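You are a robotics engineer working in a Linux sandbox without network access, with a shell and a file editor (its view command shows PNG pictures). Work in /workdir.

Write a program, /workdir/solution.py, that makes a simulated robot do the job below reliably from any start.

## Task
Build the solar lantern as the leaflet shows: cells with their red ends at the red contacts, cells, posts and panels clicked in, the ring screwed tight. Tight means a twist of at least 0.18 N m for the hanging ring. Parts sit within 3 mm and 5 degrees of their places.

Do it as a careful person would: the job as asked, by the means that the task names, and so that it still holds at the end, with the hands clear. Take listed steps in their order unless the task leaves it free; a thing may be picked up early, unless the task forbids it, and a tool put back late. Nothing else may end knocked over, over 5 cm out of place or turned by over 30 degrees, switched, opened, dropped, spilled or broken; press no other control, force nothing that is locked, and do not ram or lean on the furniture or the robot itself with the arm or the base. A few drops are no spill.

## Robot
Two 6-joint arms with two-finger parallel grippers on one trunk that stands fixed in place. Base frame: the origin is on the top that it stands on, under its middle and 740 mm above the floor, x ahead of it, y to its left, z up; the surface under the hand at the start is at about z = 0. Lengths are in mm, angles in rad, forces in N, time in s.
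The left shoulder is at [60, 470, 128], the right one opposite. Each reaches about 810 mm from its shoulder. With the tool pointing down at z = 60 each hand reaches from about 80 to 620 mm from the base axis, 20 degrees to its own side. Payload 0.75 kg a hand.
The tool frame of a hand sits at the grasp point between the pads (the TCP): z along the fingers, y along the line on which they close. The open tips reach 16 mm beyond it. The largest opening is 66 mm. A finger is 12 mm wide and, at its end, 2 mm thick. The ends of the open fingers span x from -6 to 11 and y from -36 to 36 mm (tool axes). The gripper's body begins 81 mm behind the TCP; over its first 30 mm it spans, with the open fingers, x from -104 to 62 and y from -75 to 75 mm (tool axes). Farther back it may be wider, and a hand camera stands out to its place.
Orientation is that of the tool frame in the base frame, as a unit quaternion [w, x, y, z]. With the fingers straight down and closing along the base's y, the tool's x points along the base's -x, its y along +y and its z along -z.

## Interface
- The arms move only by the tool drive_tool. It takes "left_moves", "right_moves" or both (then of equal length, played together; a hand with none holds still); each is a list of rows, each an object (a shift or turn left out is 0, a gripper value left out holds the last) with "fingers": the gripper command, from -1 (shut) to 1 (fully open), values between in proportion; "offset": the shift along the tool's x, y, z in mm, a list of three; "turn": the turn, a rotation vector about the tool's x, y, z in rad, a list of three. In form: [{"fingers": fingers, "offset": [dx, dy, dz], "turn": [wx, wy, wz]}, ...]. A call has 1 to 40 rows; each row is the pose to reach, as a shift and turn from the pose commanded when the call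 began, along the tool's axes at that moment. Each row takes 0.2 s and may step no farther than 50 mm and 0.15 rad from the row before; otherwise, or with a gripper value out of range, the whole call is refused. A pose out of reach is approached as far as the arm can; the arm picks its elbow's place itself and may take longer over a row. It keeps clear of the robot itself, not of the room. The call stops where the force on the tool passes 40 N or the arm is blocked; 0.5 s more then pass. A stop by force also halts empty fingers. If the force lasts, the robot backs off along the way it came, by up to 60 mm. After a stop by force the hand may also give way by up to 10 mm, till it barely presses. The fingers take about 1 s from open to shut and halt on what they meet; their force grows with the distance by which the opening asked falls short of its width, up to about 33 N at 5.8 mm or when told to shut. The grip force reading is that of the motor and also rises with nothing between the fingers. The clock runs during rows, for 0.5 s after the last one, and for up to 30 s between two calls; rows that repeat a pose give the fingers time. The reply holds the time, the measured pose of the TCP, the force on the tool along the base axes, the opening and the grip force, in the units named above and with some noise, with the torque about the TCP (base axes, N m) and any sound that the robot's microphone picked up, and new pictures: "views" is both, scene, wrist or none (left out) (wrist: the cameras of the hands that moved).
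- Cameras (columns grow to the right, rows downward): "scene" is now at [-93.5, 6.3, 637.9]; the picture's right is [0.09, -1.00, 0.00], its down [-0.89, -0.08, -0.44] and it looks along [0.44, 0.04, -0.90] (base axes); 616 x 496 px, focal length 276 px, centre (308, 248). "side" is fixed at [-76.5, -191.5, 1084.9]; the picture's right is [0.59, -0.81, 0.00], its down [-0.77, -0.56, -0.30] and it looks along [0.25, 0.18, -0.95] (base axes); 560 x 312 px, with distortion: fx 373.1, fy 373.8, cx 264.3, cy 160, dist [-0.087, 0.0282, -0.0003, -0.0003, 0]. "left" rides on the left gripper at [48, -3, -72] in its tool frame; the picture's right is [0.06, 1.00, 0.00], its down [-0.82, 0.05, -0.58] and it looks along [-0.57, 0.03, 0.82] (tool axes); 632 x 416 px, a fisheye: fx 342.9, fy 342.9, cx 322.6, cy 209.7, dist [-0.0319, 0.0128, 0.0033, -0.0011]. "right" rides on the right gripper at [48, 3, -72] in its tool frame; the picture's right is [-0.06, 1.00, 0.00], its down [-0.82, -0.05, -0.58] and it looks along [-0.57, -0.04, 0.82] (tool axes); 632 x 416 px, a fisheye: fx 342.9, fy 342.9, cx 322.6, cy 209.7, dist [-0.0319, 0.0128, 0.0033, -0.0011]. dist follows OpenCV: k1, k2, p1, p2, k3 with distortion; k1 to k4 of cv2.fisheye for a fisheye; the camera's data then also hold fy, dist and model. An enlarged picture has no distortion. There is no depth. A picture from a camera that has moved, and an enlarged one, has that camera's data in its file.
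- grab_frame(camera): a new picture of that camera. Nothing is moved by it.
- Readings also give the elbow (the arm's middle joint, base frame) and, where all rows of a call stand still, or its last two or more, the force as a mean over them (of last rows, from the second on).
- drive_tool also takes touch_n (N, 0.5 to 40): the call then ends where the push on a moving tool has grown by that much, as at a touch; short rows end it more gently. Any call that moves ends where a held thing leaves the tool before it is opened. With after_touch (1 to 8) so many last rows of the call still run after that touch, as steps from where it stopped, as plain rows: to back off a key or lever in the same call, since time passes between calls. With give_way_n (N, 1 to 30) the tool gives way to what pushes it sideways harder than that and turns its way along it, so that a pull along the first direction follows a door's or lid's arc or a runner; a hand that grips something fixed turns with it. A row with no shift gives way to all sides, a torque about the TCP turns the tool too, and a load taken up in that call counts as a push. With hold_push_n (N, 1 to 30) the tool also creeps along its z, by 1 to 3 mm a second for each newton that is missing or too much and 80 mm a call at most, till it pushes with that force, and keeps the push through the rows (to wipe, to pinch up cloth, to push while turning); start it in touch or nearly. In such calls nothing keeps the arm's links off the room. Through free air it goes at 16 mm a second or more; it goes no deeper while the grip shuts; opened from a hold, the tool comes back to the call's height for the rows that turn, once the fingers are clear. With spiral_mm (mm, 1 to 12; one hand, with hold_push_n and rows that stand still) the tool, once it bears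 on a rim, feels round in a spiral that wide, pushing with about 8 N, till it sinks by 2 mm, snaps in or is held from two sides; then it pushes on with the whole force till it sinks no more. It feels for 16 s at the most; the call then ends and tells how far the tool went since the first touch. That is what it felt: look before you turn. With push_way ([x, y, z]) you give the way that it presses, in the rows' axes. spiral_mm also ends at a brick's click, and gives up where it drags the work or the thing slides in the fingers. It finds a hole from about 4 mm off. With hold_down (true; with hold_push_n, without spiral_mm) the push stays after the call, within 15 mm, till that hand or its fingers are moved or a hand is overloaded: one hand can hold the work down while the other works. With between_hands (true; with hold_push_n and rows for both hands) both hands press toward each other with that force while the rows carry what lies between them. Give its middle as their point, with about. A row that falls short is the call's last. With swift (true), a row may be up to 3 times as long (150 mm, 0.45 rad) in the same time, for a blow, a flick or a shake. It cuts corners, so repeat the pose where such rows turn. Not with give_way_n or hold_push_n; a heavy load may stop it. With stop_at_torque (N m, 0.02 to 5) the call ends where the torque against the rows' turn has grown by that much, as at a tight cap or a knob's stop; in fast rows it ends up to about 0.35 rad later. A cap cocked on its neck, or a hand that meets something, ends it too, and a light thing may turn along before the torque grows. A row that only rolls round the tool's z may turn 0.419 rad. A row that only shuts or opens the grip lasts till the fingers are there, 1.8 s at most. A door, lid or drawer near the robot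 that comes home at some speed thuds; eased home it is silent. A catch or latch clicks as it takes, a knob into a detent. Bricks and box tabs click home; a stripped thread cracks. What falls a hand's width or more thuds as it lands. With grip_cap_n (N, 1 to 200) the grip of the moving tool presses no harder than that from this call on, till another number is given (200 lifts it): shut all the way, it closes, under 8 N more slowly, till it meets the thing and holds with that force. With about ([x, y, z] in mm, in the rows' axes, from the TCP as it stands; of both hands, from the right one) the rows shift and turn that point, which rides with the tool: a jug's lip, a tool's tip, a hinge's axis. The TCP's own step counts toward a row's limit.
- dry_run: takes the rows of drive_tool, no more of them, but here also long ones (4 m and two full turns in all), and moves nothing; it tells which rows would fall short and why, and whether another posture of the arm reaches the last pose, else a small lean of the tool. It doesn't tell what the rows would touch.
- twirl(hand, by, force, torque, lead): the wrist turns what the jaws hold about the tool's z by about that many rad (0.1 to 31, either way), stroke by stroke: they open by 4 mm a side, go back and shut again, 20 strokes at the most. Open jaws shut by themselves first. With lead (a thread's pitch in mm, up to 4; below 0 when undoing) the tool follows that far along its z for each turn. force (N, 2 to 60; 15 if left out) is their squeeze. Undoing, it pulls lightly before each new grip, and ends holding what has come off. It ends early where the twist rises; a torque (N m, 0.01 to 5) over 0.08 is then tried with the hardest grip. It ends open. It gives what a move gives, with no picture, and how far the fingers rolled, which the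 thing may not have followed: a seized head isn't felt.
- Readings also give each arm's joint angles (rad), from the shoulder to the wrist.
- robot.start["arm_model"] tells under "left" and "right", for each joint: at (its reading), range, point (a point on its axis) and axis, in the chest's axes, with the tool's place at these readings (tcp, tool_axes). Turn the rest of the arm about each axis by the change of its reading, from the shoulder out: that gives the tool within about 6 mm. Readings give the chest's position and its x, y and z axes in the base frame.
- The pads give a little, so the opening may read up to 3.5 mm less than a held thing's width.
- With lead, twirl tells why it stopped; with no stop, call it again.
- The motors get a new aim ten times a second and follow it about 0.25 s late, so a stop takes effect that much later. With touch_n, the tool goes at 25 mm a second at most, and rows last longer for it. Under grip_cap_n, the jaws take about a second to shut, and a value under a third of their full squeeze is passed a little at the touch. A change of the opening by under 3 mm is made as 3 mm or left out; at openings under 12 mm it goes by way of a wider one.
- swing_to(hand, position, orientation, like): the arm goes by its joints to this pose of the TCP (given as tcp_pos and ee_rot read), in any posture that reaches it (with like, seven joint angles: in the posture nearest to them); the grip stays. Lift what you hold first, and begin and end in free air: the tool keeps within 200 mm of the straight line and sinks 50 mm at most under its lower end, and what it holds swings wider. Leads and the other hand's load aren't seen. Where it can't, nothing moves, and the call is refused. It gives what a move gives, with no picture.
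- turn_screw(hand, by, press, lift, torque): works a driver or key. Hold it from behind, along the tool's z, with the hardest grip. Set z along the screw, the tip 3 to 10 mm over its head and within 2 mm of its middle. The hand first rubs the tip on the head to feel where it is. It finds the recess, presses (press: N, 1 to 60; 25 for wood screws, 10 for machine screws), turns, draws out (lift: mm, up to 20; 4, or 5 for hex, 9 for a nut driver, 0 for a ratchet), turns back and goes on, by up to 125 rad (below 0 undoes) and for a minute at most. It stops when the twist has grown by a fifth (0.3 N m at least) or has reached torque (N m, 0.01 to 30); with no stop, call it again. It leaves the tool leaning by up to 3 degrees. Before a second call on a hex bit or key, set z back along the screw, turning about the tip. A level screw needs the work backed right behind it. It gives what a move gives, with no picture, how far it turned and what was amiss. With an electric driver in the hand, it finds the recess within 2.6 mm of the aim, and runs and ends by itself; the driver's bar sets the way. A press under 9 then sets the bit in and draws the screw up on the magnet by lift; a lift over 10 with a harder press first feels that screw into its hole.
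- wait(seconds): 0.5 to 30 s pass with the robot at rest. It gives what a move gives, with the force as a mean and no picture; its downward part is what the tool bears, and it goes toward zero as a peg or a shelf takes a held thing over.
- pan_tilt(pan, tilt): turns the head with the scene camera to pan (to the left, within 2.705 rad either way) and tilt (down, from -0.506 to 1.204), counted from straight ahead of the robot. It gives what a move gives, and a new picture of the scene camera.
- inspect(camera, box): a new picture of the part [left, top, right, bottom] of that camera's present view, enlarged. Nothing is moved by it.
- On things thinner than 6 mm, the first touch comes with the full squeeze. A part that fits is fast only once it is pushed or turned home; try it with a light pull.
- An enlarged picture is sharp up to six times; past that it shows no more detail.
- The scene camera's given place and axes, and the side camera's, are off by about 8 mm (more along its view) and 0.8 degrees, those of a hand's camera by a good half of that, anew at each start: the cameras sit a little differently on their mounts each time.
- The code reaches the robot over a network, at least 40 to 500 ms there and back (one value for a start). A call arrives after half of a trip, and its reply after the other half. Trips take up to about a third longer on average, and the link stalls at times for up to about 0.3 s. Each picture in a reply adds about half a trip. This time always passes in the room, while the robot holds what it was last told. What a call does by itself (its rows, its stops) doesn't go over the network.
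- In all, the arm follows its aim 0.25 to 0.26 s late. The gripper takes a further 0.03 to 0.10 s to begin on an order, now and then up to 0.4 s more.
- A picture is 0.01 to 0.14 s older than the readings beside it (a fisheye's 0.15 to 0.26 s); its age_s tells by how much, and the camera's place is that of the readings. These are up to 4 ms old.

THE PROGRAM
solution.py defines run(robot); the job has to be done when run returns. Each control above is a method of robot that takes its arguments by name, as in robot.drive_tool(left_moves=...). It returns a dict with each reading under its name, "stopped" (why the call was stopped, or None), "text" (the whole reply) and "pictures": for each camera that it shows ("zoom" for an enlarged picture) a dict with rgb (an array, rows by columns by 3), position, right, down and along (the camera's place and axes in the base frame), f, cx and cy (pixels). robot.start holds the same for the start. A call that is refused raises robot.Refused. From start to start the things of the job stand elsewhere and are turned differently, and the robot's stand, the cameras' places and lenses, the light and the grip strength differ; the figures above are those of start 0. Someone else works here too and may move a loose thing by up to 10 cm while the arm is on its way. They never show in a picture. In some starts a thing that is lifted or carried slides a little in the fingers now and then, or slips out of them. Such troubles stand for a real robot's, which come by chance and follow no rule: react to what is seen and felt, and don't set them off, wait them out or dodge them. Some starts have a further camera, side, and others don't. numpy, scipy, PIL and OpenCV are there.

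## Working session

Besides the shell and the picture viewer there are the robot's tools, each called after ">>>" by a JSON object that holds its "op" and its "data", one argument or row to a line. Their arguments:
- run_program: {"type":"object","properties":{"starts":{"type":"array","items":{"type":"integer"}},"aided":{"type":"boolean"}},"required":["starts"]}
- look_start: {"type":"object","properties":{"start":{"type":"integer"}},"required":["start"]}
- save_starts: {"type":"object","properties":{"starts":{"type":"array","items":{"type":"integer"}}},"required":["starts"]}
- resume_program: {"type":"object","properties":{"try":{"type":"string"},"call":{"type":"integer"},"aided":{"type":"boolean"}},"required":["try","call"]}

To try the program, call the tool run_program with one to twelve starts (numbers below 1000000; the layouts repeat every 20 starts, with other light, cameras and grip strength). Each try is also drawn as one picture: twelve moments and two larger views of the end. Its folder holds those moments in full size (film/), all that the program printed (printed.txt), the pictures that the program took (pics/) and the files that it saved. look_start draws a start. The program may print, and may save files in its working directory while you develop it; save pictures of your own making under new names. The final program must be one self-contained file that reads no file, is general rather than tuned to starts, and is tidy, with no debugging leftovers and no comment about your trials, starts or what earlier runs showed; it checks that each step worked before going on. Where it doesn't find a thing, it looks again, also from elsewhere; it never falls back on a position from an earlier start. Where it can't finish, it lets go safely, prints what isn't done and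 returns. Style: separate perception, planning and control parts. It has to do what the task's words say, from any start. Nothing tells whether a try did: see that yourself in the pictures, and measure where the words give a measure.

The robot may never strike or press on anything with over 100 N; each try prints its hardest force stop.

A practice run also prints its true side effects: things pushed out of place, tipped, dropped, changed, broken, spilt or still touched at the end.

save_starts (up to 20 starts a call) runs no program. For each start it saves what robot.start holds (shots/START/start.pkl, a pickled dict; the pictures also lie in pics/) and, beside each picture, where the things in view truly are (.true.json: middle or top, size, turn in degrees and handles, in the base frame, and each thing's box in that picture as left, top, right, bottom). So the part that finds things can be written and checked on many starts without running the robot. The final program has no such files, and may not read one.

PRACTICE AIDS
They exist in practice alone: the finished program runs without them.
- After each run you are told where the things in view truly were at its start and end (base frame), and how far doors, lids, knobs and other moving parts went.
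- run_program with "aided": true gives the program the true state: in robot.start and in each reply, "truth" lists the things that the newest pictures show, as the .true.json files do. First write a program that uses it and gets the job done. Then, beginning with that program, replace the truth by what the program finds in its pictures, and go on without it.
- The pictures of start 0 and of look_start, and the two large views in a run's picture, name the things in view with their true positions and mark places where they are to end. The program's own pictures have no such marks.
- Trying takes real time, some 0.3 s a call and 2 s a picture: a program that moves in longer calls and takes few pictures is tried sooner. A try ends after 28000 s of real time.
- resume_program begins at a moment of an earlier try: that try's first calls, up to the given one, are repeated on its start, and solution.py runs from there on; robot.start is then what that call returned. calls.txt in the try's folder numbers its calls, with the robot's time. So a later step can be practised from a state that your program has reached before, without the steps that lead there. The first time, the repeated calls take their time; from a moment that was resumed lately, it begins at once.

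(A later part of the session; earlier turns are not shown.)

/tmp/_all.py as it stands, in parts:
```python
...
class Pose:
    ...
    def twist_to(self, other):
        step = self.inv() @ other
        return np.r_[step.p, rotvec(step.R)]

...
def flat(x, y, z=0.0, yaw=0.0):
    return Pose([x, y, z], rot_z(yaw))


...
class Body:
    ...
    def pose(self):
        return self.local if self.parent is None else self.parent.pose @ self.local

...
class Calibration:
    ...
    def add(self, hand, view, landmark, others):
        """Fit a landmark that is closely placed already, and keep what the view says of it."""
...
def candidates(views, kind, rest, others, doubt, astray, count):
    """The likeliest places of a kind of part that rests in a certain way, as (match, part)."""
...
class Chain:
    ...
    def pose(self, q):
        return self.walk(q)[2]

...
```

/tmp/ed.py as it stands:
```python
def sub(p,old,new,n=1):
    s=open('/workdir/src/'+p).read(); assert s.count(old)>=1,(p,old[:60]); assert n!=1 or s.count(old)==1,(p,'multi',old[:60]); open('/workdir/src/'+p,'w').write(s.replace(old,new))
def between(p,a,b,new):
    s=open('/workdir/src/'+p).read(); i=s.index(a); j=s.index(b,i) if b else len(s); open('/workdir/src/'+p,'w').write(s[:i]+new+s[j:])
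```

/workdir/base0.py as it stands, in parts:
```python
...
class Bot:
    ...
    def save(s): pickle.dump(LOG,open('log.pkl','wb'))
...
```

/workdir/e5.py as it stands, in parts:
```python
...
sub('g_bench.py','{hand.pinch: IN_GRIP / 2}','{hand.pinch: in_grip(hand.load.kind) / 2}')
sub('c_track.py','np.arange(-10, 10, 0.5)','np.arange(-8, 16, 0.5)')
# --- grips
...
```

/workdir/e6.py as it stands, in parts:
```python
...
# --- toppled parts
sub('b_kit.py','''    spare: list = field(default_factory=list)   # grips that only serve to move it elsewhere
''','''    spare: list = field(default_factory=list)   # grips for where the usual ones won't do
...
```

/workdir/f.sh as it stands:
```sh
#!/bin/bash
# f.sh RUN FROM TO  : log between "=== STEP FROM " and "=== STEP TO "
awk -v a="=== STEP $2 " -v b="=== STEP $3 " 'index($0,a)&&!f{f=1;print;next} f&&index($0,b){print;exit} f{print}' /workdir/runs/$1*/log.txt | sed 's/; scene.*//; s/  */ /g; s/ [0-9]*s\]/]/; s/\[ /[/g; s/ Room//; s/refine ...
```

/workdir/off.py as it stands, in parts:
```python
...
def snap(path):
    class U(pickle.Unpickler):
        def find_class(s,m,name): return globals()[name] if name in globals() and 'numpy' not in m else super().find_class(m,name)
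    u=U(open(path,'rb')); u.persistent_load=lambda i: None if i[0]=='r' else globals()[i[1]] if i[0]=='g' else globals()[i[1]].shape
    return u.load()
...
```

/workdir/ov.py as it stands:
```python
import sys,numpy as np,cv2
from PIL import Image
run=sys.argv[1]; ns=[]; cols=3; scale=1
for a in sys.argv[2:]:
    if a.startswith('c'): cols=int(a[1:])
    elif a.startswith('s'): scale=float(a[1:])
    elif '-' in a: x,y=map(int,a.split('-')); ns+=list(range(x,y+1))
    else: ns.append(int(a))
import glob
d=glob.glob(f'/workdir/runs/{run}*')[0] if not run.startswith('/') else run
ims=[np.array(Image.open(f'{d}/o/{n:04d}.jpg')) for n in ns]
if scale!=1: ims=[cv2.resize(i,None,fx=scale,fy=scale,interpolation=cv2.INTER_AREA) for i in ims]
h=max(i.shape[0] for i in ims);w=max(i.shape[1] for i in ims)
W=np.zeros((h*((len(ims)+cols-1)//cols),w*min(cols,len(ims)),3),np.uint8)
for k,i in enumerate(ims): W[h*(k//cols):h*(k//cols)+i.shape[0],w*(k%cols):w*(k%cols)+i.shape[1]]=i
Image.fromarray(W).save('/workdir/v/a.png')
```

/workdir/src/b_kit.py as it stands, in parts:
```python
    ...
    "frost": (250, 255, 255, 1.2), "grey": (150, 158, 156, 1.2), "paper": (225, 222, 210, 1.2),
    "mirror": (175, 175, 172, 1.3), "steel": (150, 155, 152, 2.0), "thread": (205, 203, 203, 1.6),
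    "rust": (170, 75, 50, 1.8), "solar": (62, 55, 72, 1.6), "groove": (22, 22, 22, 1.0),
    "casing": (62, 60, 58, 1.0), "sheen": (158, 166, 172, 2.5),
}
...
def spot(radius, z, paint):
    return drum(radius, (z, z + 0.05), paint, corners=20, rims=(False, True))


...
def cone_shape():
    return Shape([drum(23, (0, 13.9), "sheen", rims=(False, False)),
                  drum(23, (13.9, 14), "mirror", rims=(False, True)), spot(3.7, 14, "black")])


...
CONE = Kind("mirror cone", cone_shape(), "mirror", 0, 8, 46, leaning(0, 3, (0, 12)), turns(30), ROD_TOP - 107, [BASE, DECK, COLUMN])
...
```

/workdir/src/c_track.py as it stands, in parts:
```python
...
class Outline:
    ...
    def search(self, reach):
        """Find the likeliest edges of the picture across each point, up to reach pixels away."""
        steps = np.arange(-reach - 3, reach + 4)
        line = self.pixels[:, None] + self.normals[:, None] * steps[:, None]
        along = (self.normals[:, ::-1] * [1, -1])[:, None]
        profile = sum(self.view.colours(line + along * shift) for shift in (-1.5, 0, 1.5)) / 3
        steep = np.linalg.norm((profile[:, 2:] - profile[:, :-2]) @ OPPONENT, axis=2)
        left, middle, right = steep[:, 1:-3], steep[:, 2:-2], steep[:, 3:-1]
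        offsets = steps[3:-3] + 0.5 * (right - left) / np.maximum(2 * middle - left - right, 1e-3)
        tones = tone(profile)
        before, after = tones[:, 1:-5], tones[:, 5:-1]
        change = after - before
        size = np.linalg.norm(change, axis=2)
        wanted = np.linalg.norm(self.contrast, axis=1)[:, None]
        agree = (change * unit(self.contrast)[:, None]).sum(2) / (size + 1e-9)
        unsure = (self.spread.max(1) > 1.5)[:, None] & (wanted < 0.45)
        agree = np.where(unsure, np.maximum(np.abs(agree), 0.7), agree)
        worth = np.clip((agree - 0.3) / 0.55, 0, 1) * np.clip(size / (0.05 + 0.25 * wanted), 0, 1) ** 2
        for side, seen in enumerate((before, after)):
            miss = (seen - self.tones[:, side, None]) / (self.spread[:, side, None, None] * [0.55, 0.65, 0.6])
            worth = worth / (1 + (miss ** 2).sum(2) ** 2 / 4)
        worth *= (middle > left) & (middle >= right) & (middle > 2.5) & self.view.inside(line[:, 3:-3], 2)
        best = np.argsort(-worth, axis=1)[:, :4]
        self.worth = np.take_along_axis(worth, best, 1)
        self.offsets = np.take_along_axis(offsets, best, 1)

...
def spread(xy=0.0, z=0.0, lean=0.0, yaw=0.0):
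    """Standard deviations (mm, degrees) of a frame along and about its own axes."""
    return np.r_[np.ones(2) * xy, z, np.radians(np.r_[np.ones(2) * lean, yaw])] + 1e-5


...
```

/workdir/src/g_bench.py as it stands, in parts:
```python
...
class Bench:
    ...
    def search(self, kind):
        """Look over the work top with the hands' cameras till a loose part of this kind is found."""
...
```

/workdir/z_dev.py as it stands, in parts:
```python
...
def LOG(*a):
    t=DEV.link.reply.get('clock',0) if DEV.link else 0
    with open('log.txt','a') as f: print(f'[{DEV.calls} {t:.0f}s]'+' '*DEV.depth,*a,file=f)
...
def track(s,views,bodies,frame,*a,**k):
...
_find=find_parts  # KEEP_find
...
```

```bash
cd /workdir && python3 ov.py 049_start100 115 117 119 120 121 122 125 126 c4 s0.75; W=160 ./f.sh 049_start100 4r1 5 'XXXX' | grep -E 'track| R |dip|!|enter|STEP' | tail -22; W=160 ./f.sh 049_start98 16 16r1 'XXXX' | grep -vE 'touch|travel' | head -50 | tail -38
```

```text
[368] === STEP 4r1 call 368
[369] track deck [137] 0.93/497 => -0.7 1.0 0.1 |-0.0 -0.1 -0.1
[369] === STEP 4 call 369 real 796 setbacks 1
[370] > enter right (0.0,0.0,107.0 y120.0 l0.0)
[373] track mirror cone [138, 139] 0.45/155 0.08/1 | 0.44/151 0.19/2 | 0.45/154 0.00/0 | 0.13/43 0.00/0 => 0.0 0.0 -0.0 |-0.0 -0.1 -0.3
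[376] R [140, 141] deck 0.97/559, base 0.99/320, LED column 0.76/112, mirror cone 0.37/103 ; base -0.0 -0.6 -0.3 |-0.5 -0.4 0.1
[378] < dip (199.8,19.3,179.7 y50.1 l165.0) 7 miss [0.48 0.13 9.92]  F[0.4 0.2 1.5] w44.4 load(0.3,-0.8,169.9 y119.8 l1.4)
[381] R [142, 143] deck 0.97/570, base 0.99/317, LED column 0.70/106, mirror cone 0.00/0 ; base 0.3 0.1 -0.5 |-0.4 -0.4 0.0
[382] < dip (200.0,19.0,179.5 y50.1 l165.0) 3.50 miss [-0.46 -1.08 5.48]  F[-0.9 -1.8 2. ] w44.4 load(1.0,-2.0,165.5 y120.0 l0.5)
[383] < dip (200.0,19.0,179.5 y50.1 l165.0) -4.50 miss [-0.35 0.93 -1.27]  F[0.8 1.1 3.6] w44.4 load(-0.9,-1.2,158.7 y120.2 l0.3)
[384] < dip (200.0,19.0,179.5 y50.1 l165.0) -7 miss [-0.35 0.37 -2.08]  F[0. -3. 3.6] w44.4 load(-0.3,-1.4,157.9 y120.2 l0.3)
[385] < enter True 
[392] R [144, 145] deck 0.95/553, base 0.91/308, LED column 0.77/27, mirror cone 0.00/0 ; base -0.5 0.1 -0.6 |-0.4 -0.2 -0.0
[395] === STEP 5 call 395 real 828 setbacks 0
[948] track solar panel [271, 272] 0.97/301 0.87/129 => -0.7 -0.2 -0.8 |-0.3 -0.1 0.7
[948] < fetch right 
[948] > insert right (0.0,31.0,128.8 y0.0 l0.0)
[949] > enter right (0.0,31.0,128.8 y0.0 l0.0)
[949] > size_up right (0.0,31.0,128.8 y0.0 l0.0)
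[949] > check_grip right
[952] track solar panel [273, 274] 0.87/272 0.96/133 | 0.87/274 0.96/133 | 0.62/197 0.90/126 | 0.87/273 0.96/133 => -0.0 -0.0 0.3 |-0.0 -0.2 -0.1
[955] R [275, 276] roof 0.82/525, solar panel 0.91/335 ; base -0.7 1.5 -0.2 |0.0 0.1 -0.2
[956] < slide (243.4,7.7,159.2 y-73.7 l168.5) miss [-0.25 -0.08 -0.26][-0.04 0.19 -0.29] F[3.7 12.5 1.6] w24.8 load(0.1,30.7,141.6 y-0.3 l1.1)
[957] < dip (243.6,8.2,148.7 y-73.8 l169.5) 7 miss [-0.77 -0.68 5.64]  F[-2.4 -7. -0.2] w24.8 load(0.4,30.1,136.4 y0.2 l0.5)
[960] R [277, 278] roof 0.83/586, solar panel 0.95/126 ; base -0.2 -0.0 -0.2 |0.1 0.2 0.1
[961] < dip (243.5,8.3,148.7 y-73.7 l169.5) 3.50 miss [0.3 -0.55 3.26]  F[-1.6 -5. 1.2] w24.8 load(0.6,31.1,134.1 y-0.1 l0.2)
[962] < dip (243.5,8.3,148.7 y-73.7 l169.5) -4.50 miss [-0.34 -0.34 0.86]  F[-3.5 -10.6 4. ] w24.8 load(0.2,30.6,131.7 y0.2 l0.1)
[962] < enter True 
[962] > lower right (0.0,31.0,128.8 y0.0 l0.0)
[963] < slide (243.5,8.3,143.7 y-73.7 l169.5) miss [-0.08 -0.11 5.66][0.18 0.09 0.17] F[1.8 2.6 13.4] w24.8 load(0.0,30.8,131.6 y0.2 l0.2)
[964] < relax F[1.4 1.4 1. ] w24.8 load(-0.4,31.5,133.0 y0.1 l0.3)
[967] R [279, 280] roof 0.82/530, solar panel 0.90/119 ; base 0.4 -0.0 0.3 |0.2 -0.0 0.1
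[967] < lower True 
[967] < insert (0.0,31.0,128.8 y0.0 l0.0) 
[967] > fasten right (0.0,31.0,128.8 y0.0 l0.0)
[967] > let_go right base (0.0,31.0,128.8 y0.0 l0.0)
[969] < slide (245.5,0.6,190.2 y-73.6 l169.4) miss [1.05 -0.08 1.87][0.15 0.03 0.07] F[-0.1 1.5 -3.9] w28.9
[970] > secure solar panel
[970] > push solar panel
[973] < slide (240.6,35.2,155.2 y-111.0 l156.0) miss [0.47 0.3 2.2 ][0.37 -0.14 0.08] F[6.3 13.1 1.8] w0.0
[974] < slide (240.6,35.2,155.2 y-111.0 l156.0) miss [0.29 0.22 -1.45][0.08 0.13 0.01] F[-0.2 -0.4 2.3] w0.0
[975] < slide (240.6,35.2,155.2 y-111.0 l156.0) miss [0.06 0.4 1.83][0.08 0.02 0.14] F[0.4 -1.5 -2.9] w0.0
[976] < slide (240.6,35.2,148.2 y-111.0 l156.0) miss [0.92 1.09 5.56][0.62 -0.41 0.24] F[4.3 7.2 7. ] w0.0
[976] > press_home right 34
[977] < press int64 7.88 F[-0.9 -1.4 7.7] w0.0
[978] < press int64 15.42 F[2.1 3.8 14.8] w0.0
[979] < press int64 13.71 F[-1.9 -3.2 13.2] w0.0
[980] < press int64 17.93 F[-1.5 -3.1 17.6] w0.0
[981] < press int64 20.05 F[-4. -5.7 18.8] w0.0
[982] < press int64 28.47 F[0.9 5.1 28. ] w0.0
[983] < press int64 29.64 F[-1.4 -0.6 29.6] w0.0
[984] < press int64 30.50 F[-6.4 -9.4 28.3] w0.0
```

View /workdir/v/a.png

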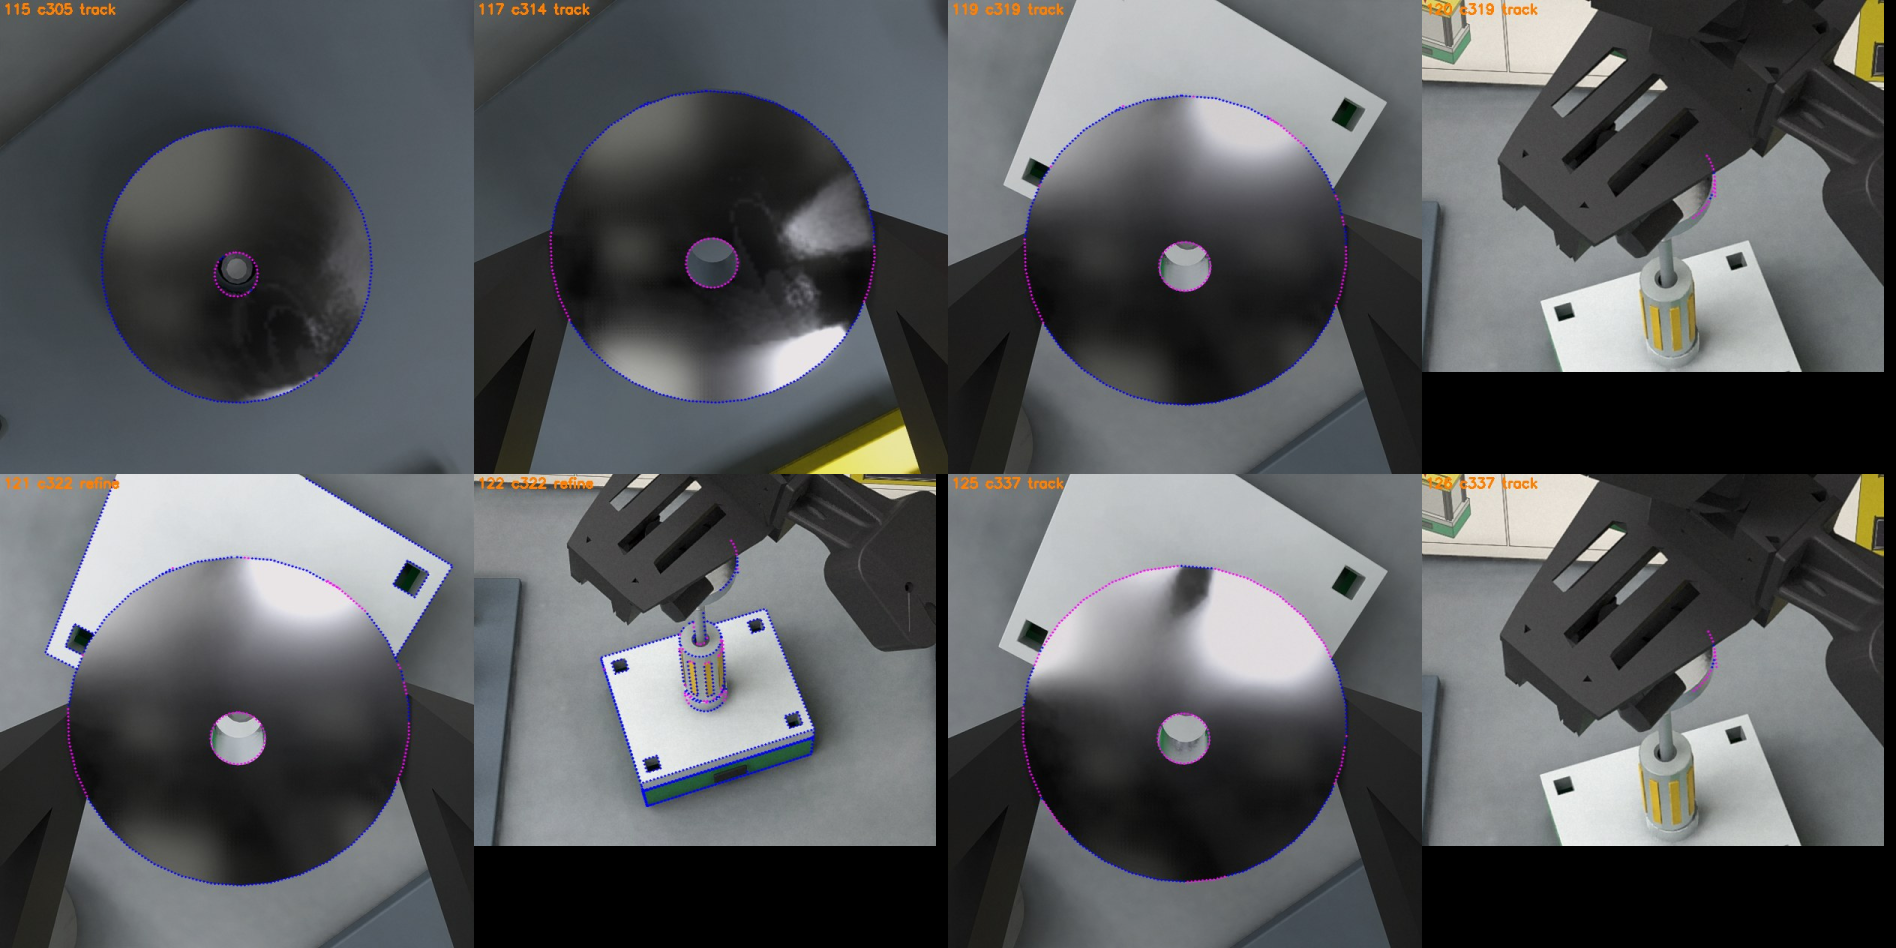

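```bash
cd /workdir && cat > stats.py <<'EOF'
import sys,glob,re,collections
E=collections.defaultdict(list)
for pat in sys.argv[1:]:
  for d in sorted(glob.glob(f'runs/{pat}_*')):
    kind=None; n=d.split('start')[1]
    for l in open(d+'/log.txt'):
        m=re.search(r'> install (\D+?) \(',l)
        if m: kind=m.group(1)
        if '< enter False' in l: E['enter '+kind].append(n)
        if '< lower False' in l: E['lower '+kind].append(n)
        if '> push post' in l: E['push post'].append(n)
        m=re.search(r'! (install|recover|prepare) (.*)',l)
        if m: E['! '+m.group(2).strip()].append(n)
        if 'Traceback' in l: E['EXC'].append(n)
for k in sorted(E): print(k,dict(collections.Counter(E[k])))
EOF
python3 stats.py 045 049 | sed "s/'//g"; cat src/d_find.py | head -175
```

```text
! no wide pane is to be found {101: 10}
! the LED column sticks {94: 1}
! the arm was at the end of its reach {93: 1}
! the cell doesnt click {90: 1}
! the cell doesnt enter {93: 3}
! the cell is not where it was seen {93: 1}
! the cell slipped out of the fingers {85: 1, 87: 1, 88: 1, 89: 1, 91: 2, 92: 1, 93: 1, 94: 1, 95: 1, 96: 1}
! the deck is not where it was seen {102: 1, 103: 1, 107: 1}
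! the deck slipped out of the fingers {96: 1}
! the lantern is not in sight {89: 8, 90: 7}
! the lantern is not where it was seen {89: 1, 90: 1}
! the mirror cone doesnt enter {100: 1}
! the mirror cone is not where it was seen {88: 9, 91: 9, 92: 1, 94: 9}
! the mirror cone slipped out of the fingers {85: 1, 86: 1, 87: 1, 88: 1, 91: 1, 92: 1, 93: 1, 94: 1, 95: 1, 96: 1}
! the narrow pane slipped out of the fingers {85: 1, 86: 1, 92: 1, 93: 1, 95: 1, 96: 1}
! the roof is not where it was seen {97: 1}
! the roof sticks {97: 1}
! the seal doesnt go home {107: 1}
! the solar panel doesnt click {98: 1}
! the solar panel slipped out of the fingers {108: 1}
! the wide pane doesnt enter {101: 1}
! the wide pane slipped out of the fingers {101: 1}
! there is no free route {106: 10}
! there is no way to take the cell to its seat {90: 1, 93: 1}
! there is no way to take the mirror cone to its seat {87: 9}
! there is no way to take the narrow pane to its seat {86: 9}
enter cell {88: 1, 93: 9, 100: 1}
enter mirror cone {100: 3}
enter post {100: 1, 105: 1}
enter seal {107: 2}
enter wide pane {92: 1, 101: 3, 104: 1}
lower seal {102: 1, 107: 4}
push post {85: 2, 95: 1, 104: 1, 107: 3, 108: 1, 98: 9}


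# ---------------------------------------------------------------- perception: cameras and their calibration

TABLE_GREY = np.array([135.0, 140.0, 142.0])


def camera_pose(picture):
    return Pose(picture["position"], from_axes(picture["right"], picture["down"], picture["along"]))


class Camera:
    """One of the robot's cameras, with its colours balanced on the bare table."""

    def __init__(self, link, name, body):
        self.link, self.name, self.body = link, name, body
        self.whole = View(link.robot.start["pictures"][name], body)
        self.gain = np.ones(3)

    def balance(self, around, others):
        view = self.view()
        points = np.array(around) * [1, 1, 0] + np.vstack([circle(r, 0) for r in (80, 95, 110)])
        pixels = view.project(points)
        bare = view.inside(pixels, 3) & (cast(others, self.body.pose.p, view.rays(pixels))[3] < 0)
        if bare.sum() > 10:
            self.gain = self.gain * TABLE_GREY / np.median(view.colours(pixels[bare])[:, 0], axis=0)

    def view(self, points=None, margin=12):
        """A new picture, enlarged to the given points if that shows them better."""
        box = None
        if points is not None:
            size = np.array([self.whole.width, self.whole.height])
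            pixels = np.clip(self.whole.project(points), 0, size)
            middle, half = (pixels.min(0) + pixels.max(0)) / 2, np.maximum(np.ptp(pixels, axis=0) / 2 + margin, 40)
            box = np.r_[np.maximum(middle - half, 0), np.minimum(middle + half, size)].astype(int)
        if box is None or max(box[2:] - box[:2]) > 440:
            picture = self.link.call("grab_frame", camera=self.name)["pictures"][self.name]
        else:
            picture = self.link.call("inspect", camera=self.name, box=box.tolist())["pictures"]["zoom"]
        return View(dict(picture, rgb=picture["rgb"] * self.gain), self.body)


def corners_of(bodies):
    return np.vstack([body.pose(body.shape.vertices) for body in bodies])


@dataclass
class Sighting:
    """A landmark's pose in a camera's frame; hand is None for the scene camera."""
    hand: object
    q: np.ndarray
    landmark: Body
    seen: Pose
    whitening: np.ndarray


class Calibration:
    """Finds the joints' offsets and the cameras' mounts from sightings of things that lie flat."""

    def __init__(self, hands, scene):
        self.hands, self.scene = hands, scene
        self.given = [hand.mount for hand in hands] + [scene.local]
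        self.values = np.zeros(30)
        self.apply(self.values)
        self.sightings, self.tips = [], []

    def add(self, hand, view, landmark, others):
        """Fit a landmark that is closely placed already, and keep what the view says of it."""
        fit = Fit({landmark: spread(30, 30, 4, 4)}, others)
        before = fit.state()
        fit.refine([(view, [landmark])], 0.8)
        covariance = fit.covariance + np.diag(spread(0.25, 0.35, 0.2, 0.08) ** 2)
        self.sightings.append(Sighting(hand, hand and hand.q, landmark, view.camera.pose.inv() @ landmark.pose,
                                       np.linalg.cholesky(np.linalg.inv(covariance)).T))
        fit.restore(before)

    def add_fingers(self, hand):
        """Keep where the hand's camera, as it is mounted now, sees the fingertips."""
        tips = FINGERTIP + [[0, s * WIDEST / 2, 0] for s in SIDES]
        self.tips.append((hand, tips, hand.camera.local.inv()(tips)))

    def apply(self, values):
        for hand, given, own in zip(self.hands, self.given, values[:24].reshape(2, 12)):
            hand.offsets, hand.camera.local = own[:6], given.nudged(own[6:])
            hand.update(hand.q, hand.width)
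        self.scene.local = self.given[2].nudged(values[24:30])

    def solve(self):
        """Returns each sighting's miss, in standard deviations."""
        landmarks = list({s.landmark: None for s in self.sightings})
        starts = [flat(*part.pose.p[:2], part.kind.rest, part.pose.yaw) for part in landmarks]
        arm = np.r_[np.full(6, 0.04), spread(4, 5, 0.5, 0.5)]
        scale = np.r_[arm, arm, spread(8, 14, 0.9, 0.9), np.tile([60, 60, 0.3], len(starts))]

        def misses(scaled):
            values = scaled * scale
            self.apply(values)
            for landmark, start, (x, y, yaw) in zip(landmarks, starts, values[30:].reshape(-1, 3)):
                landmark.place(start.nudged([x, y, 0, 0, 0, yaw]))
            rows = []
            for s in self.sightings:
                eye = s.hand.pose_at(s.q) @ s.hand.camera.local if s.hand else self.scene.pose
                rows.append(s.whitening @ s.landmark.pose.twist_to(eye @ s.seen))
            rows += [(hand.camera.local(seen) - tips).ravel() / 0.3 for hand, tips, seen in self.tips]
            return np.concatenate(rows + [scaled])

        result = least_squares(misses, np.r_[self.values, np.zeros(3 * len(starts))] / scale,
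                               loss="soft_l1", f_scale=2.0, max_nfev=20, ftol=1e-3)
        rest = misses(result.x)
        self.values = (result.x * scale)[:30]
        return np.linalg.norm(rest[:6 * len(self.sightings)].reshape(-1, 6), axis=1) / np.sqrt(6)


# ---------------------------------------------------------------- perception: finding things


class Part(Body):
    def __init__(self, kind, pose):
        super().__init__(kind.shape, pose)
        self.kind = kind

    @property
    def toppled(self):
        return self.pose.lean > 45


def likeness(tones, wanted):
    """From 0 to 1, how like the wanted tones these are."""
    chroma = 0.13 + 0.3 * np.linalg.norm(wanted[..., 1:], axis=-1)
    miss = tones - wanted
    brightness = np.where(miss[..., 0] < 0, 0.42, 0.3)     # shadows darken
    return np.exp(-0.5 * ((miss[..., 0] / brightness) ** 2 + (miss[..., 1:] ** 2).sum(-1) / chroma ** 2))


def filling(view, body, others):
    """How well the colours inside a body's outline match its paints."""
    pixels = view.project(body.pose(body.shape.vertices))
    low, high = np.maximum(pixels.min(0), 0), np.minimum(pixels.max(0), [view.width - 1, view.height - 1])
    if (high - low).min() < 3:
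        return 0.0
    grid = np.stack(np.meshgrid(*np.linspace(low, high, 36).T), -1).reshape(-1, 2)
    eye, rays = view.camera.pose.p, view.rays(grid)
    depth, wanted, spreads, met = cast([body] + [b for b in others if b is not body], eye, rays)
    shown = (met == 0) & (eye[2] + depth * rays[:, 2] > body.shape.rack)
    if shown.sum() < 10:
        return 0.0
    seen, wanted = tone(view.colours(grid[shown])[:, 0]), wanted[shown]
    even = np.abs(seen[:, 0] - wanted[:, 0] - np.median(seen[:, 0] - wanted[:, 0])) < 0.15 * spreads[shown]
    return float(likeness(seen, wanted).mean() * (0.4 + 0.6 * even.mean()))


def in_workspace(points):
    return (points[..., 0] > -60) & (points[..., 0] < 620) & (np.abs(points[..., 1]) < 480)


def yaw_variants(body, angles):
    """Twists that turn a body about the vertical."""
    return [(body, np.r_[0, 0, 0, body.pose.R[2] * np.radians(a)]) for a in angles if a]


def redness(view, part, pose):
    """How red the picture is where the part's red pieces would be."""
    pieces = [solid.vertices.mean(0) for solid in part.shape.solids if solid.paint in ("red", "rust")]
    return tone(view.colours(view.project(pose(pieces)))[:, 0])[:, 1].mean()


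def patches(view, kind, others, astray):
    """The pixels that have a kind's colour and show no known body, and by how much what lies there is raised.

    A part that has gone astray may also lie on one of the broad ones."""
    grid = np.stack(np.meshgrid(np.arange(0, view.width, 4), np.arange(0, view.height, 4)), -1).reshape(-1, 2)
    key = tone(0.85 * np.array(PAINTS[kind.key][:3]))
    grid = grid[(likeness(tone(view.colours(grid)[:, 0]), key) > 0.3) & in_workspace(view.on_level(grid, TRAY_TOP))]
    eye, rays = view.camera.pose.p, view.rays(grid)
    depth, expected, _, met = cast(others, eye, rays)
```

```bash
cd /workdir && W=150 ./f.sh 049_start98 16r1 17 'XXXX' | grep -E 'track| R |dip|!|enter|STEP|press |heard|found|clicks|push' | head -40; W=150 ./f.sh 049_start107 14 14r1 'XXXX' | grep -E 'track| R |dip|!|enter' | head -18; python3 ov.py 049_start98 275 277 279 280 c4 s0.75
```

```text
[1061] === STEP 16r1 call 1061
[1063] track deck [281] 0.82/518 | 0.82/516 | 0.82/516 => -0.4 -0.8 0.1 |-0.1 0.1 -0.7
[1066] found 0 of 0 [282, 283, 284] 
[1066] === STEP 16 call 1066 real 2100 setbacks 1
[1071] track solar panel [285, 286] 0.98/287 0.91/129 => -0.6 0.7 1.0 |0.2 -0.2 2.5
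[1079] track solar panel [287, 288] 0.98/311 0.99/122 => -1.1 0.0 -0.8 |1.0 0.3 2.6
[1080] > enter left (-0.0,31.0,128.8 y180.0 l0.0)
[1083] track solar panel [289, 290] 0.99/318 0.99/90 => 0.0 0.0 0.1 |-0.0 -0.0 -0.2
[1086] R [291, 292] roof 0.94/608, solar panel 0.97/327 ; base 1.2 -0.4 -0.2 |-0.0 -0.1 -0.1
[1088] < dip (226.4,67.7,148.6 y107.3 l169.5) 7 miss [-0.46 -0.91 7.51]  F[-1.7 3.5 1.4] w25.1 load(0.8,30.3,138.3 y179.8 l1.4)
[1091] R [293, 294] roof 0.92/593, solar panel 0.98/89 ; base -0.1 0.2 -0.3 |0.0 -0.1 -0.0
[1092] < dip (226.5,67.8,148.6 y107.3 l169.5) 3.50 miss [0.55 -0.66 3.9 ]  F[-2. 4.3 -0.9] w25.1 load(0.8,31.4,134.7 y-180.0 l0.9)
[1093] < dip (226.5,67.8,148.6 y107.3 l169.5) -4.50 miss [0.4 -0.43 0.96]  F[-3.2 6.5 6.7] w25.1 load(0.5,31.3,131.8 y-179.9 l0.4)
[1093] < enter True 
[1098] R [295, 296] roof 0.91/598, solar panel 0.98/83 ; base -0.3 -0.0 -0.4 |0.0 0.1 0.1
[1101] > push solar panel
[1106] < press int64 9.77 F[1.3 -1.9 9.5] w0.0
[1107] < press int64 11.62 F[-1.9 4.1 10.7] w0.0
[1108] < press int64 16.51 F[-0.2 0.4 16.5] w0.0
[1109] < press int64 17.89 F[-2.2 4. 17.3] w0.0
[1110] CALL drive_tool None ['heard: snap']
[1110] < press int64 23.26 F[-1.6 -0.1 23.2] w0.0
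[1112] clicks 7
[1112] === STEP 17 call 1112 real 2158 setbacks 0
[727] track seal [234, 235] 1.00/264 0.67/4 => -0.8 1.2 0.4 |0.1 0.2 0.0
[735] track seal [236, 237] 0.86/221 0.00/0 | 0.87/222 0.00/0 | 0.86/221 0.00/0 | 0.86/221 0.00/0 => -0.5 0.1 0.1 |0.3 -0.0 0.2
[736] > enter right (0.0,0.0,141.2 y120.0 l0.0)
[739] track seal [238, 239] 0.71/184 0.00/0 | 0.70/175 0.00/0 | 0.73/186 0.00/0 | 0.71/183 0.00/0 => -1.1 0.1 1.4 |0.7 -0.0 0.4
[742] R [240, 241] roof 0.73/256, base 1.00/306, seal 0.71/171 ; base 0.8 2.2 0.0 |0.3 -0.0 0.3
[744] < dip (201.4,20.2,181.3 y46.2 l164.4) 7 miss [-0.5 -2.08 6.22]  F[-2.2 -9.7 -4.2] w20.2 load(1.9,-0.9,166.2 y120.1 l0.4)
[747] R [242, 243] roof 0.68/251, base 0.99/302, seal 0.00/0 ; base 0.1 0.2 0.0 |0.3 -0.0 -0.0
[748] < dip (201.6,20.2,181.3 y46.2 l164.4) 3.50 miss [0.5 -0.3 4.25]  F[-1.9 -5.5 -1. ] w20.2 load(0.4,0.5,164.2 y119.7 l0.6)
[749] < dip (201.6,20.2,181.3 y46.2 l164.4) -4.50 miss [-0.26 1.36 -3.25]  F[-0.4 -4.2 0.8] w20.2 load(-1.4,0.2,156.7 y120.0 l0.3)
[750] < dip (201.6,20.2,181.3 y46.2 l164.4) -7 miss [-0.07 1.06 -3.55]  F[-2.4 -10.5 0. ] w20.2 load(-1.0,0.3,156.4 y120.1 l0.2)
[752] < enter False 
[752] > enter right (0.0,0.0,141.2 y120.0 l0.0)
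[755] track seal [244, 245] 0.71/182 0.00/0 | 0.71/182 0.00/0 | 0.72/182 0.00/0 | 0.70/180 0.00/0 => -0.2 0.0 0.3 |0.4 -0.0 0.0
[758] R [246, 247] roof 0.70/245, base 0.99/301, seal 0.69/174 ; base -0.0 -0.0 0.0 |0.3 -0.0 -0.0
[760] < dip (201.5,20.3,181.8 y46.4 l164.3) 7 miss [-1.06 -1.08 3.86]  F[-2.7 -9.8 -2.5] w20.2 load(0.8,-1.2,163.9 y120.3 l0.1)
[763] R [248, 249] roof 0.65/241, base 0.99/302, seal 0.00/0 ; base 0.0 -0.2 0.1 |0.3 -0.0 -0.0
[764] < dip (201.4,20.3,181.8 y46.4 l164.3) 3.50 miss [0.17 -0.2 2.84]  F[-1.9 -6.9 -0.5] w20.2 load(0.2,0.2,162.8 y119.8 l0.2)
[765] < dip (201.4,20.3,181.8 y46.4 l164.3) -4.50 miss [0.21 1.26 -4.06]  F[-2.5 -8.7 -1. ] w20.2 load(-1.2,0.6,155.9 y120.1 l0.4)
```

View /workdir/v/a.png

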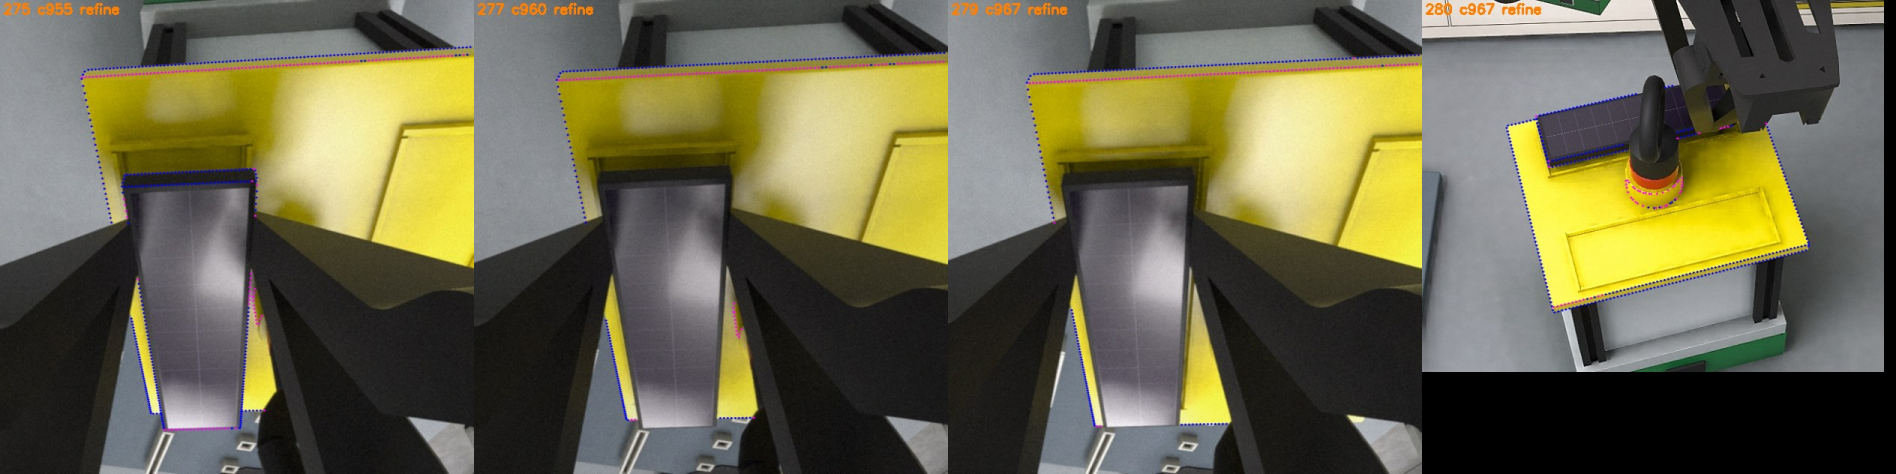

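```bash
cd /workdir && sed -n 175,270p src/d_find.py; grep -h 'track mirror cone' runs/049*/log.txt | sed 's/.*\] \([0-9.]*\)\/[0-9]* \([0-9.]*\)\/.*=>.*/\1/' | sort -n | head -12 | cut -c1-60 | tr '\n' ' '; for r in runs/049*; do grep -h 'track mirror cone' $r/log.txt | awk '{printf "%s ", $8}'; echo; done
```

```text
    depth, expected, _, met = cast(others, eye, rays)
    broad = np.array([astray and isinstance(body, Part) and body.kind in (BASE, DECK, ROOF) for body in others] + [False])
    free = (met < 0) | (broad[met] & (likeness(expected, key) < 0.25))
    return grid[free], np.where(met < 0, 0, eye[2] + np.minimum(depth, 1e4) * rays[:, 2] - TRAY_TOP)[free]


def sweep(view, kind, rest, others, astray):
    """Slide a kind's outline, turned every way, over each patch of a view that may show it.

    Returns (score, pose) of the likeliest places."""
    middle = rest(kind.shape.centre * [1, 1, 0] + [0, 0, np.median(kind.shape.skin[:, 2])])
    grid, raised = patches(view, kind, others, astray)
    cells, members, counts = np.unique(grid // (4 * SLIDE), axis=0, return_inverse=True, return_counts=True)
    period = np.clip(kind.period if rest.lean < 1 else 180, 1, 180)
    step = np.clip(900 / np.ptp(rest(kind.shape.vertices), axis=0)[:2].max(), 6, 23)
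    found = []
    for cell in np.flatnonzero(counts > 3):
        anchor, lift = (cells[cell] + 0.5) * 4 * SLIDE, np.median(raised[members.ravel() == cell])
        for yaw in np.linspace(-period / 2, period / 2, int(period / step) + 1, endpoint=False):
            def lying_at(pixel):
                return Pose(view.on_level(pixel, middle[2] + lift)[0] - rot_z(yaw) @ middle, rot_z(yaw)) @ rest

            trial = Body(kind.shape, lying_at(anchor))
            for score, shift in Fit({trial: spread()}, others if lift else []).shifts(view, [trial], 2 * SLIDE, 3)[1]:
                if np.abs(grid - (anchor + shift)).max(1).min() < 14:
                    found.append((score, lying_at(anchor + shift)))
    return found


def confirm(view, part, others, doubt=0.7, lean=0.3):
    """Fit a part that lies within some millimetres of where it is placed; returns how well it matches."""
    def refined(play):
        return Fit({part: standing(part, 10, doubt, 15, lean)}, others).refine([(view, [part])], play)

    refined(6.0)
    if part.kind.period > 180:
        part.local = max([part.local, part.local @ flat(0, 0, 0, 180)], key=lambda pose: redness(view, part, pose))
    share, count = refined(2.0).support()
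    return share * min(1.0, count / 15) * np.sqrt(filling(view, part, others))


def standing(part, across, height, yaw, lean=0.3):
    """How far a part that rests on something level may be from where it is believed to be."""
    level = spread(across, height, lean, yaw * (part.kind.period > 0)).reshape(2, 3)
    return np.sqrt(level ** 2 @ part.pose.R ** 2).ravel() + np.radians([0, 0, 0, part.kind.wobble, 0, 0])


def facing(views, body):
    """The view that shows a body nearest to its middle."""
    return min(views, key=lambda view: np.linalg.norm(view.project(body.centre) - [view.width / 2, view.height / 2]))


def overlap(a, b):
    return min(one.shape.clearance(one.pose.inv()(two.pose(two.shape.skin))).min() for one, two in ((a, b), (b, a))) < 2


def in_line(view, part, others):
    """Whether a view shows a known part of the same kind just where it shows this one."""
    eye = view.camera.pose.p
    sights = [unit(body.centre - eye) for body in others if body.shape is part.shape]
    return any(np.linalg.norm(np.cross(sight, part.centre - eye)) < 6 for sight in sights)


def candidates(views, kind, rest, others, doubt, astray, count):
    """The likeliest places of a kind of part that rests in a certain way, as (match, part)."""
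    places = [(score, pose, view) for view in views for score, pose in sweep(view, kind, rest, others, astray)]
    tried = []
    for _, pose, view in sorted(places, key=lambda entry: -entry[0]):
        part = Part(kind, pose)
        if (len(tried) < count and view.inside(view.project(corners_of([part]))).mean() > 0.7
                and all(np.linalg.norm(part.centre - other.centre) > (20 if match > 0.55 else 4) for match, other in tried)):
            match = confirm(view, part, others, doubt, 5 if astray else 0.3)
            tried.append((match * (not in_line(view, part, others)), part))
    return tried


def find_parts(views, kinds, others, doubt=0.7, astray=False):
    """Look for one part for each entry of kinds; returns those that were found.

    Parts that have gone astray may have toppled, or lie askew."""
    found, missing = [], list(kinds)
    leaflets = [body for body in others if body.shape is LEAFLET.shape]

    def new(part):
        twins = [body for body in others if body.shape is part.shape and np.linalg.norm(body.centre - part.centre) < 20]
        return not any(overlap(part, other) for other in found + leaflets + twins)

    for _ in range(2):
        tried = [entry for kind in dict.fromkeys(missing)
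                 for rest in [flat(0, 0, kind.rest)] + [fall.raised(TRAY_TOP / 2) for fall in kind.falls if astray]
                 for entry in candidates(views, kind, rest, others + found, doubt, astray, 4 + 2 * missing.count(kind))]
        for match, part in sorted(tried, key=lambda entry: -entry[0]):
            if match > part.kind.match and part.kind in missing and new(part):
                missing.remove(part.kind)
                found.append(part)
    return found
0.39 0.42 0.43 0.45 0.45 0.49 0.50 0.52 0.54 0.55 0.55 0.55 0.80/236 0.62/217 0.55/190 0.39/135 0.45/157 0.45/155 
0.88/258 0.55/188 0.49/170 
0.82/245 0.61/216 0.56/200 
0.79/235 0.58/200 0.52/179 
0.86/249 0.65/222 0.58/200 
0.78/229 0.62/217 0.50/176 

0.91/260 0.55/186 0.60/206 
0.88/261 0.60/202 0.43/148 
0.88/263 0.61/208 0.42/143 
0.96/284 0.54/184 0.56/190 
0.91/268 0.56/196 0.56/196 
```

```bash
cd /workdir && cat t_cone2.py | head -30; cat > t_cone3.py <<'EOF'
exec(open('/workdir/off.py').read()); LOG=lambda *a:None
import sys
res=[]
for f in sorted(glob.glob('runs/049*/k/*_track_cone.pkl')):
    b,views,bodies,frame,*a=snap(f); t=frame.local
    s=b.track(views,bodies,frame,*a); res.append((s,*t.twist_to(frame.local)[:3],*np.degrees(t.twist_to(frame.local)[3:5])))
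res=np.array(res); np.save(sys.argv[1],res); print(np.sort(res[:,0]).round(2)[:14],res[:,0].mean(),res[:,1:].std(0).round(2))
for f in sorted(glob.glob('runs/045*/k/*_find.pkl')):
    b,views,kinds,others=snap(f)
    if CONE in kinds and len(views)>1 and not f[:16] in globals().setdefault('done',set()):
        done.add(f[:16]); c=sorted(candidates(views,CONE,flat(0,0,8),others,.7,True,6),key=lambda e:-e[0])
        print(f[9:23],[(round(m,2),p.pose.p.round().astype(int).tolist()) for m,p in c[:3]])
EOF
python3 build.py z_dev.py x_job.py; python3 t_cone3.py /tmp/c0.npy
cat > /tmp/p.py <<'EOF'
from ed import *
sub('b_kit.py','"mirror": (175, 175, 172, 1.3)','"mirror": (175, 175, 172, 3.0)')
sub('b_kit.py','"sheen": (158, 166, 172, 2.5),','"sheen": (158, 166, 172, 2.5), "bore": (42, 42, 41, 3.0),')
sub('b_kit.py','spot(3.7, 14, "black")','spot(3.7, 14, "bore")')
sub('c_track.py','unsure = (self.spread.max(1) > 1.5)[:, None] & (wanted < 0.45)','unsure = self.spread.max(1, keepdims=True) > np.where(wanted < 0.45, 1.5, 2.9)')
EOF
python3 /tmp/p.py; python3 build.py z_dev.py x_job.py; cat dev.py | head; python3 t_cone3.py /tmp/c1.npy
```

```text
exec(open('/workdir/off.py').read()); LOG=lambda *a:None
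_c=confirm
for f in sorted(glob.glob('runs/045*/k/*_find.pkl')):
    b,views,kinds,others=snap(f)
    r=f.split('/')[1]
    if (r,tuple(kinds)) in globals().setdefault('S',set()) or kinds[0] in PANES: continue
    S.add((r,tuple(kinds)))
    out=[]
    def confirm(v,p,*a):
        m=_c(v,p,*a); out.append(round(m,2)); return m
    t=time.time(); res=_find(views,kinds,others,astray=True)
    print(r,f[-13:-9],[k.name for k in kinds],[ps(p.pose) for p in res],sorted(out)[::-1][:4],round(time.time()-t),flush=True)
2839 lines
[0.39 0.43 0.44 0.44 0.45 0.48 0.51 0.52 0.54 0.55 0.55 0.55 0.56 0.56] 0.6388979650455914 [0.57 0.25 0.41 0.23 0.61]
start85/k/0314 [(np.float64(0.71), [218, -246, 19]), (np.float64(0.25), [149, 371, 8]), (np.float64(0.2), [-14, -154, 8])]
start86/k/0344 [(np.float64(0.85), [220, -292, 9]), (np.float64(0.3), [-5, 356, 8]), (np.float64(0.3), [-32, -373, 8])]
start87/k/0341 [(np.float64(0.83), [238, -90, 8]), (np.float64(0.5), [362, 137, 8]), (np.float64(0.41), [362, 136, 8])]
start88/k/0358 [(np.float64(0.77), [232, -245, 19]), (np.float64(0.27), [-33, -375, 8]), (np.float64(0.23), [10, 338, 8])]
start91/k/0349 [(np.float64(0.26), [6, 340, 8]), (np.float64(0.22), [-13, -156, 8]), (np.float64(0.19), [-13, -156, 8])]
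start92/k/0329 [(np.float64(0.97), [212, -85, 8]), (np.float64(0.4), [-20, 366, 8]), (np.float64(0.4), [-20, 365, 8])]
start93/k/0557 [(np.float64(0.61), [231, -246, 19]), (np.float64(0.31), [-10, 354, 8]), (np.float64(0.31), [-10, 354, 8])]
start94/k/0354 [(np.float64(0.76), [234, -210, 31]), (np.float64(0.31), [-30, -375, 8]), (np.float64(0.3), [-14, 364, 8])]
start95/k/0326 [(np.float64(0.75), [235, -120, 8]), (np.float64(0.3), [-33, -369, 8]), (np.float64(0.29), [-8, 357, 8])]
start96/k/0425 [(np.float64(0.67), [227, -251, 19]), (np.float64(0.42), [213, 221, 8]), (np.float64(0.31), [-18, -208, 8])]
2839 lines
import sys; sys.path.insert(0,"/workdir")
import glob,pickle,json,time,sys,os
_src=''.join(open(f).read() for f in sorted(glob.glob('/workdir/src/[a-y]_*.py')))
open('/tmp/_all.py','w').write(_src)
exec(compile(_src,'/tmp/_all.py','exec'))
from PIL import Image
np.set_printoptions(precision=2,suppress=True,linewidth=200)
def campose(c):
    u,_,v=np.linalg.svd(np.array([c['right'],c['down'],c['along']]).T); return Pose(c['position'],u@v)
def draw(view,bodies,others,k=1,crop=None,label=None):
[0.73 0.83 0.83 0.85 0.86 0.87 0.87 0.87 0.89 0.89 0.9  0.9  0.91 0.91] 0.927485974335197 [0.58 0.25 0.41 0.24 0.56]
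start85/k/0314 [(np.float64(0.78), [218, -246, 19]), (np.float64(0.27), [149, 370, 8]), (np.float64(0.24), [-14, -160, 8])]
start86/k/0344 [(np.float64(0.86), [220, -292, 9]), (np.float64(0.34), [-5, 356, 8]), (np.float64(0.31), [-32, -373, 8])]
start87/k/0341 [(np.float64(0.87), [238, -90, 8]), (np.float64(0.55), [363, 137, 8]), (np.float64(0.34), [-18, -149, 8])]
start88/k/0358 [(np.float64(0.77), [232, -245, 19]), (np.float64(0.31), [10, 339, 8]), (np.float64(0.3), [-12, -164, 8])]
start91/k/0349 [(np.float64(0.31), [7, 340, 8]), (np.float64(0.28), [-13, -154, 8]), (np.float64(0.27), [-11, 350, 8])]
start92/k/0329 [(np.float64(0.98), [212, -85, 8]), (np.float64(0.43), [-20, 366, 8]), (np.float64(0.43), [-20, 365, 8])]
start93/k/0557 [(np.float64(0.75), [231, -246, 19]), (np.float64(0.34), [-10, 354, 8]), (np.float64(0.34), [-10, 354, 8])]
start94/k/0354 [(np.float64(0.81), [234, -210, 31]), (np.float64(0.35), [-15, 364, 8]), (np.float64(0.28), [-10, -156, 8])]
start95/k/0326 [(np.float64(0.78), [235, -120, 8]), (np.float64(0.31), [-8, 358, 8]), (np.float64(0.31), [-33, -369, 8])]
start96/k/0425 [(np.float64(0.79), [227, -251, 19]), (np.float64(0.52), [213, 220, 8]), (np.float64(0.34), [-18, -212, 8])]
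```

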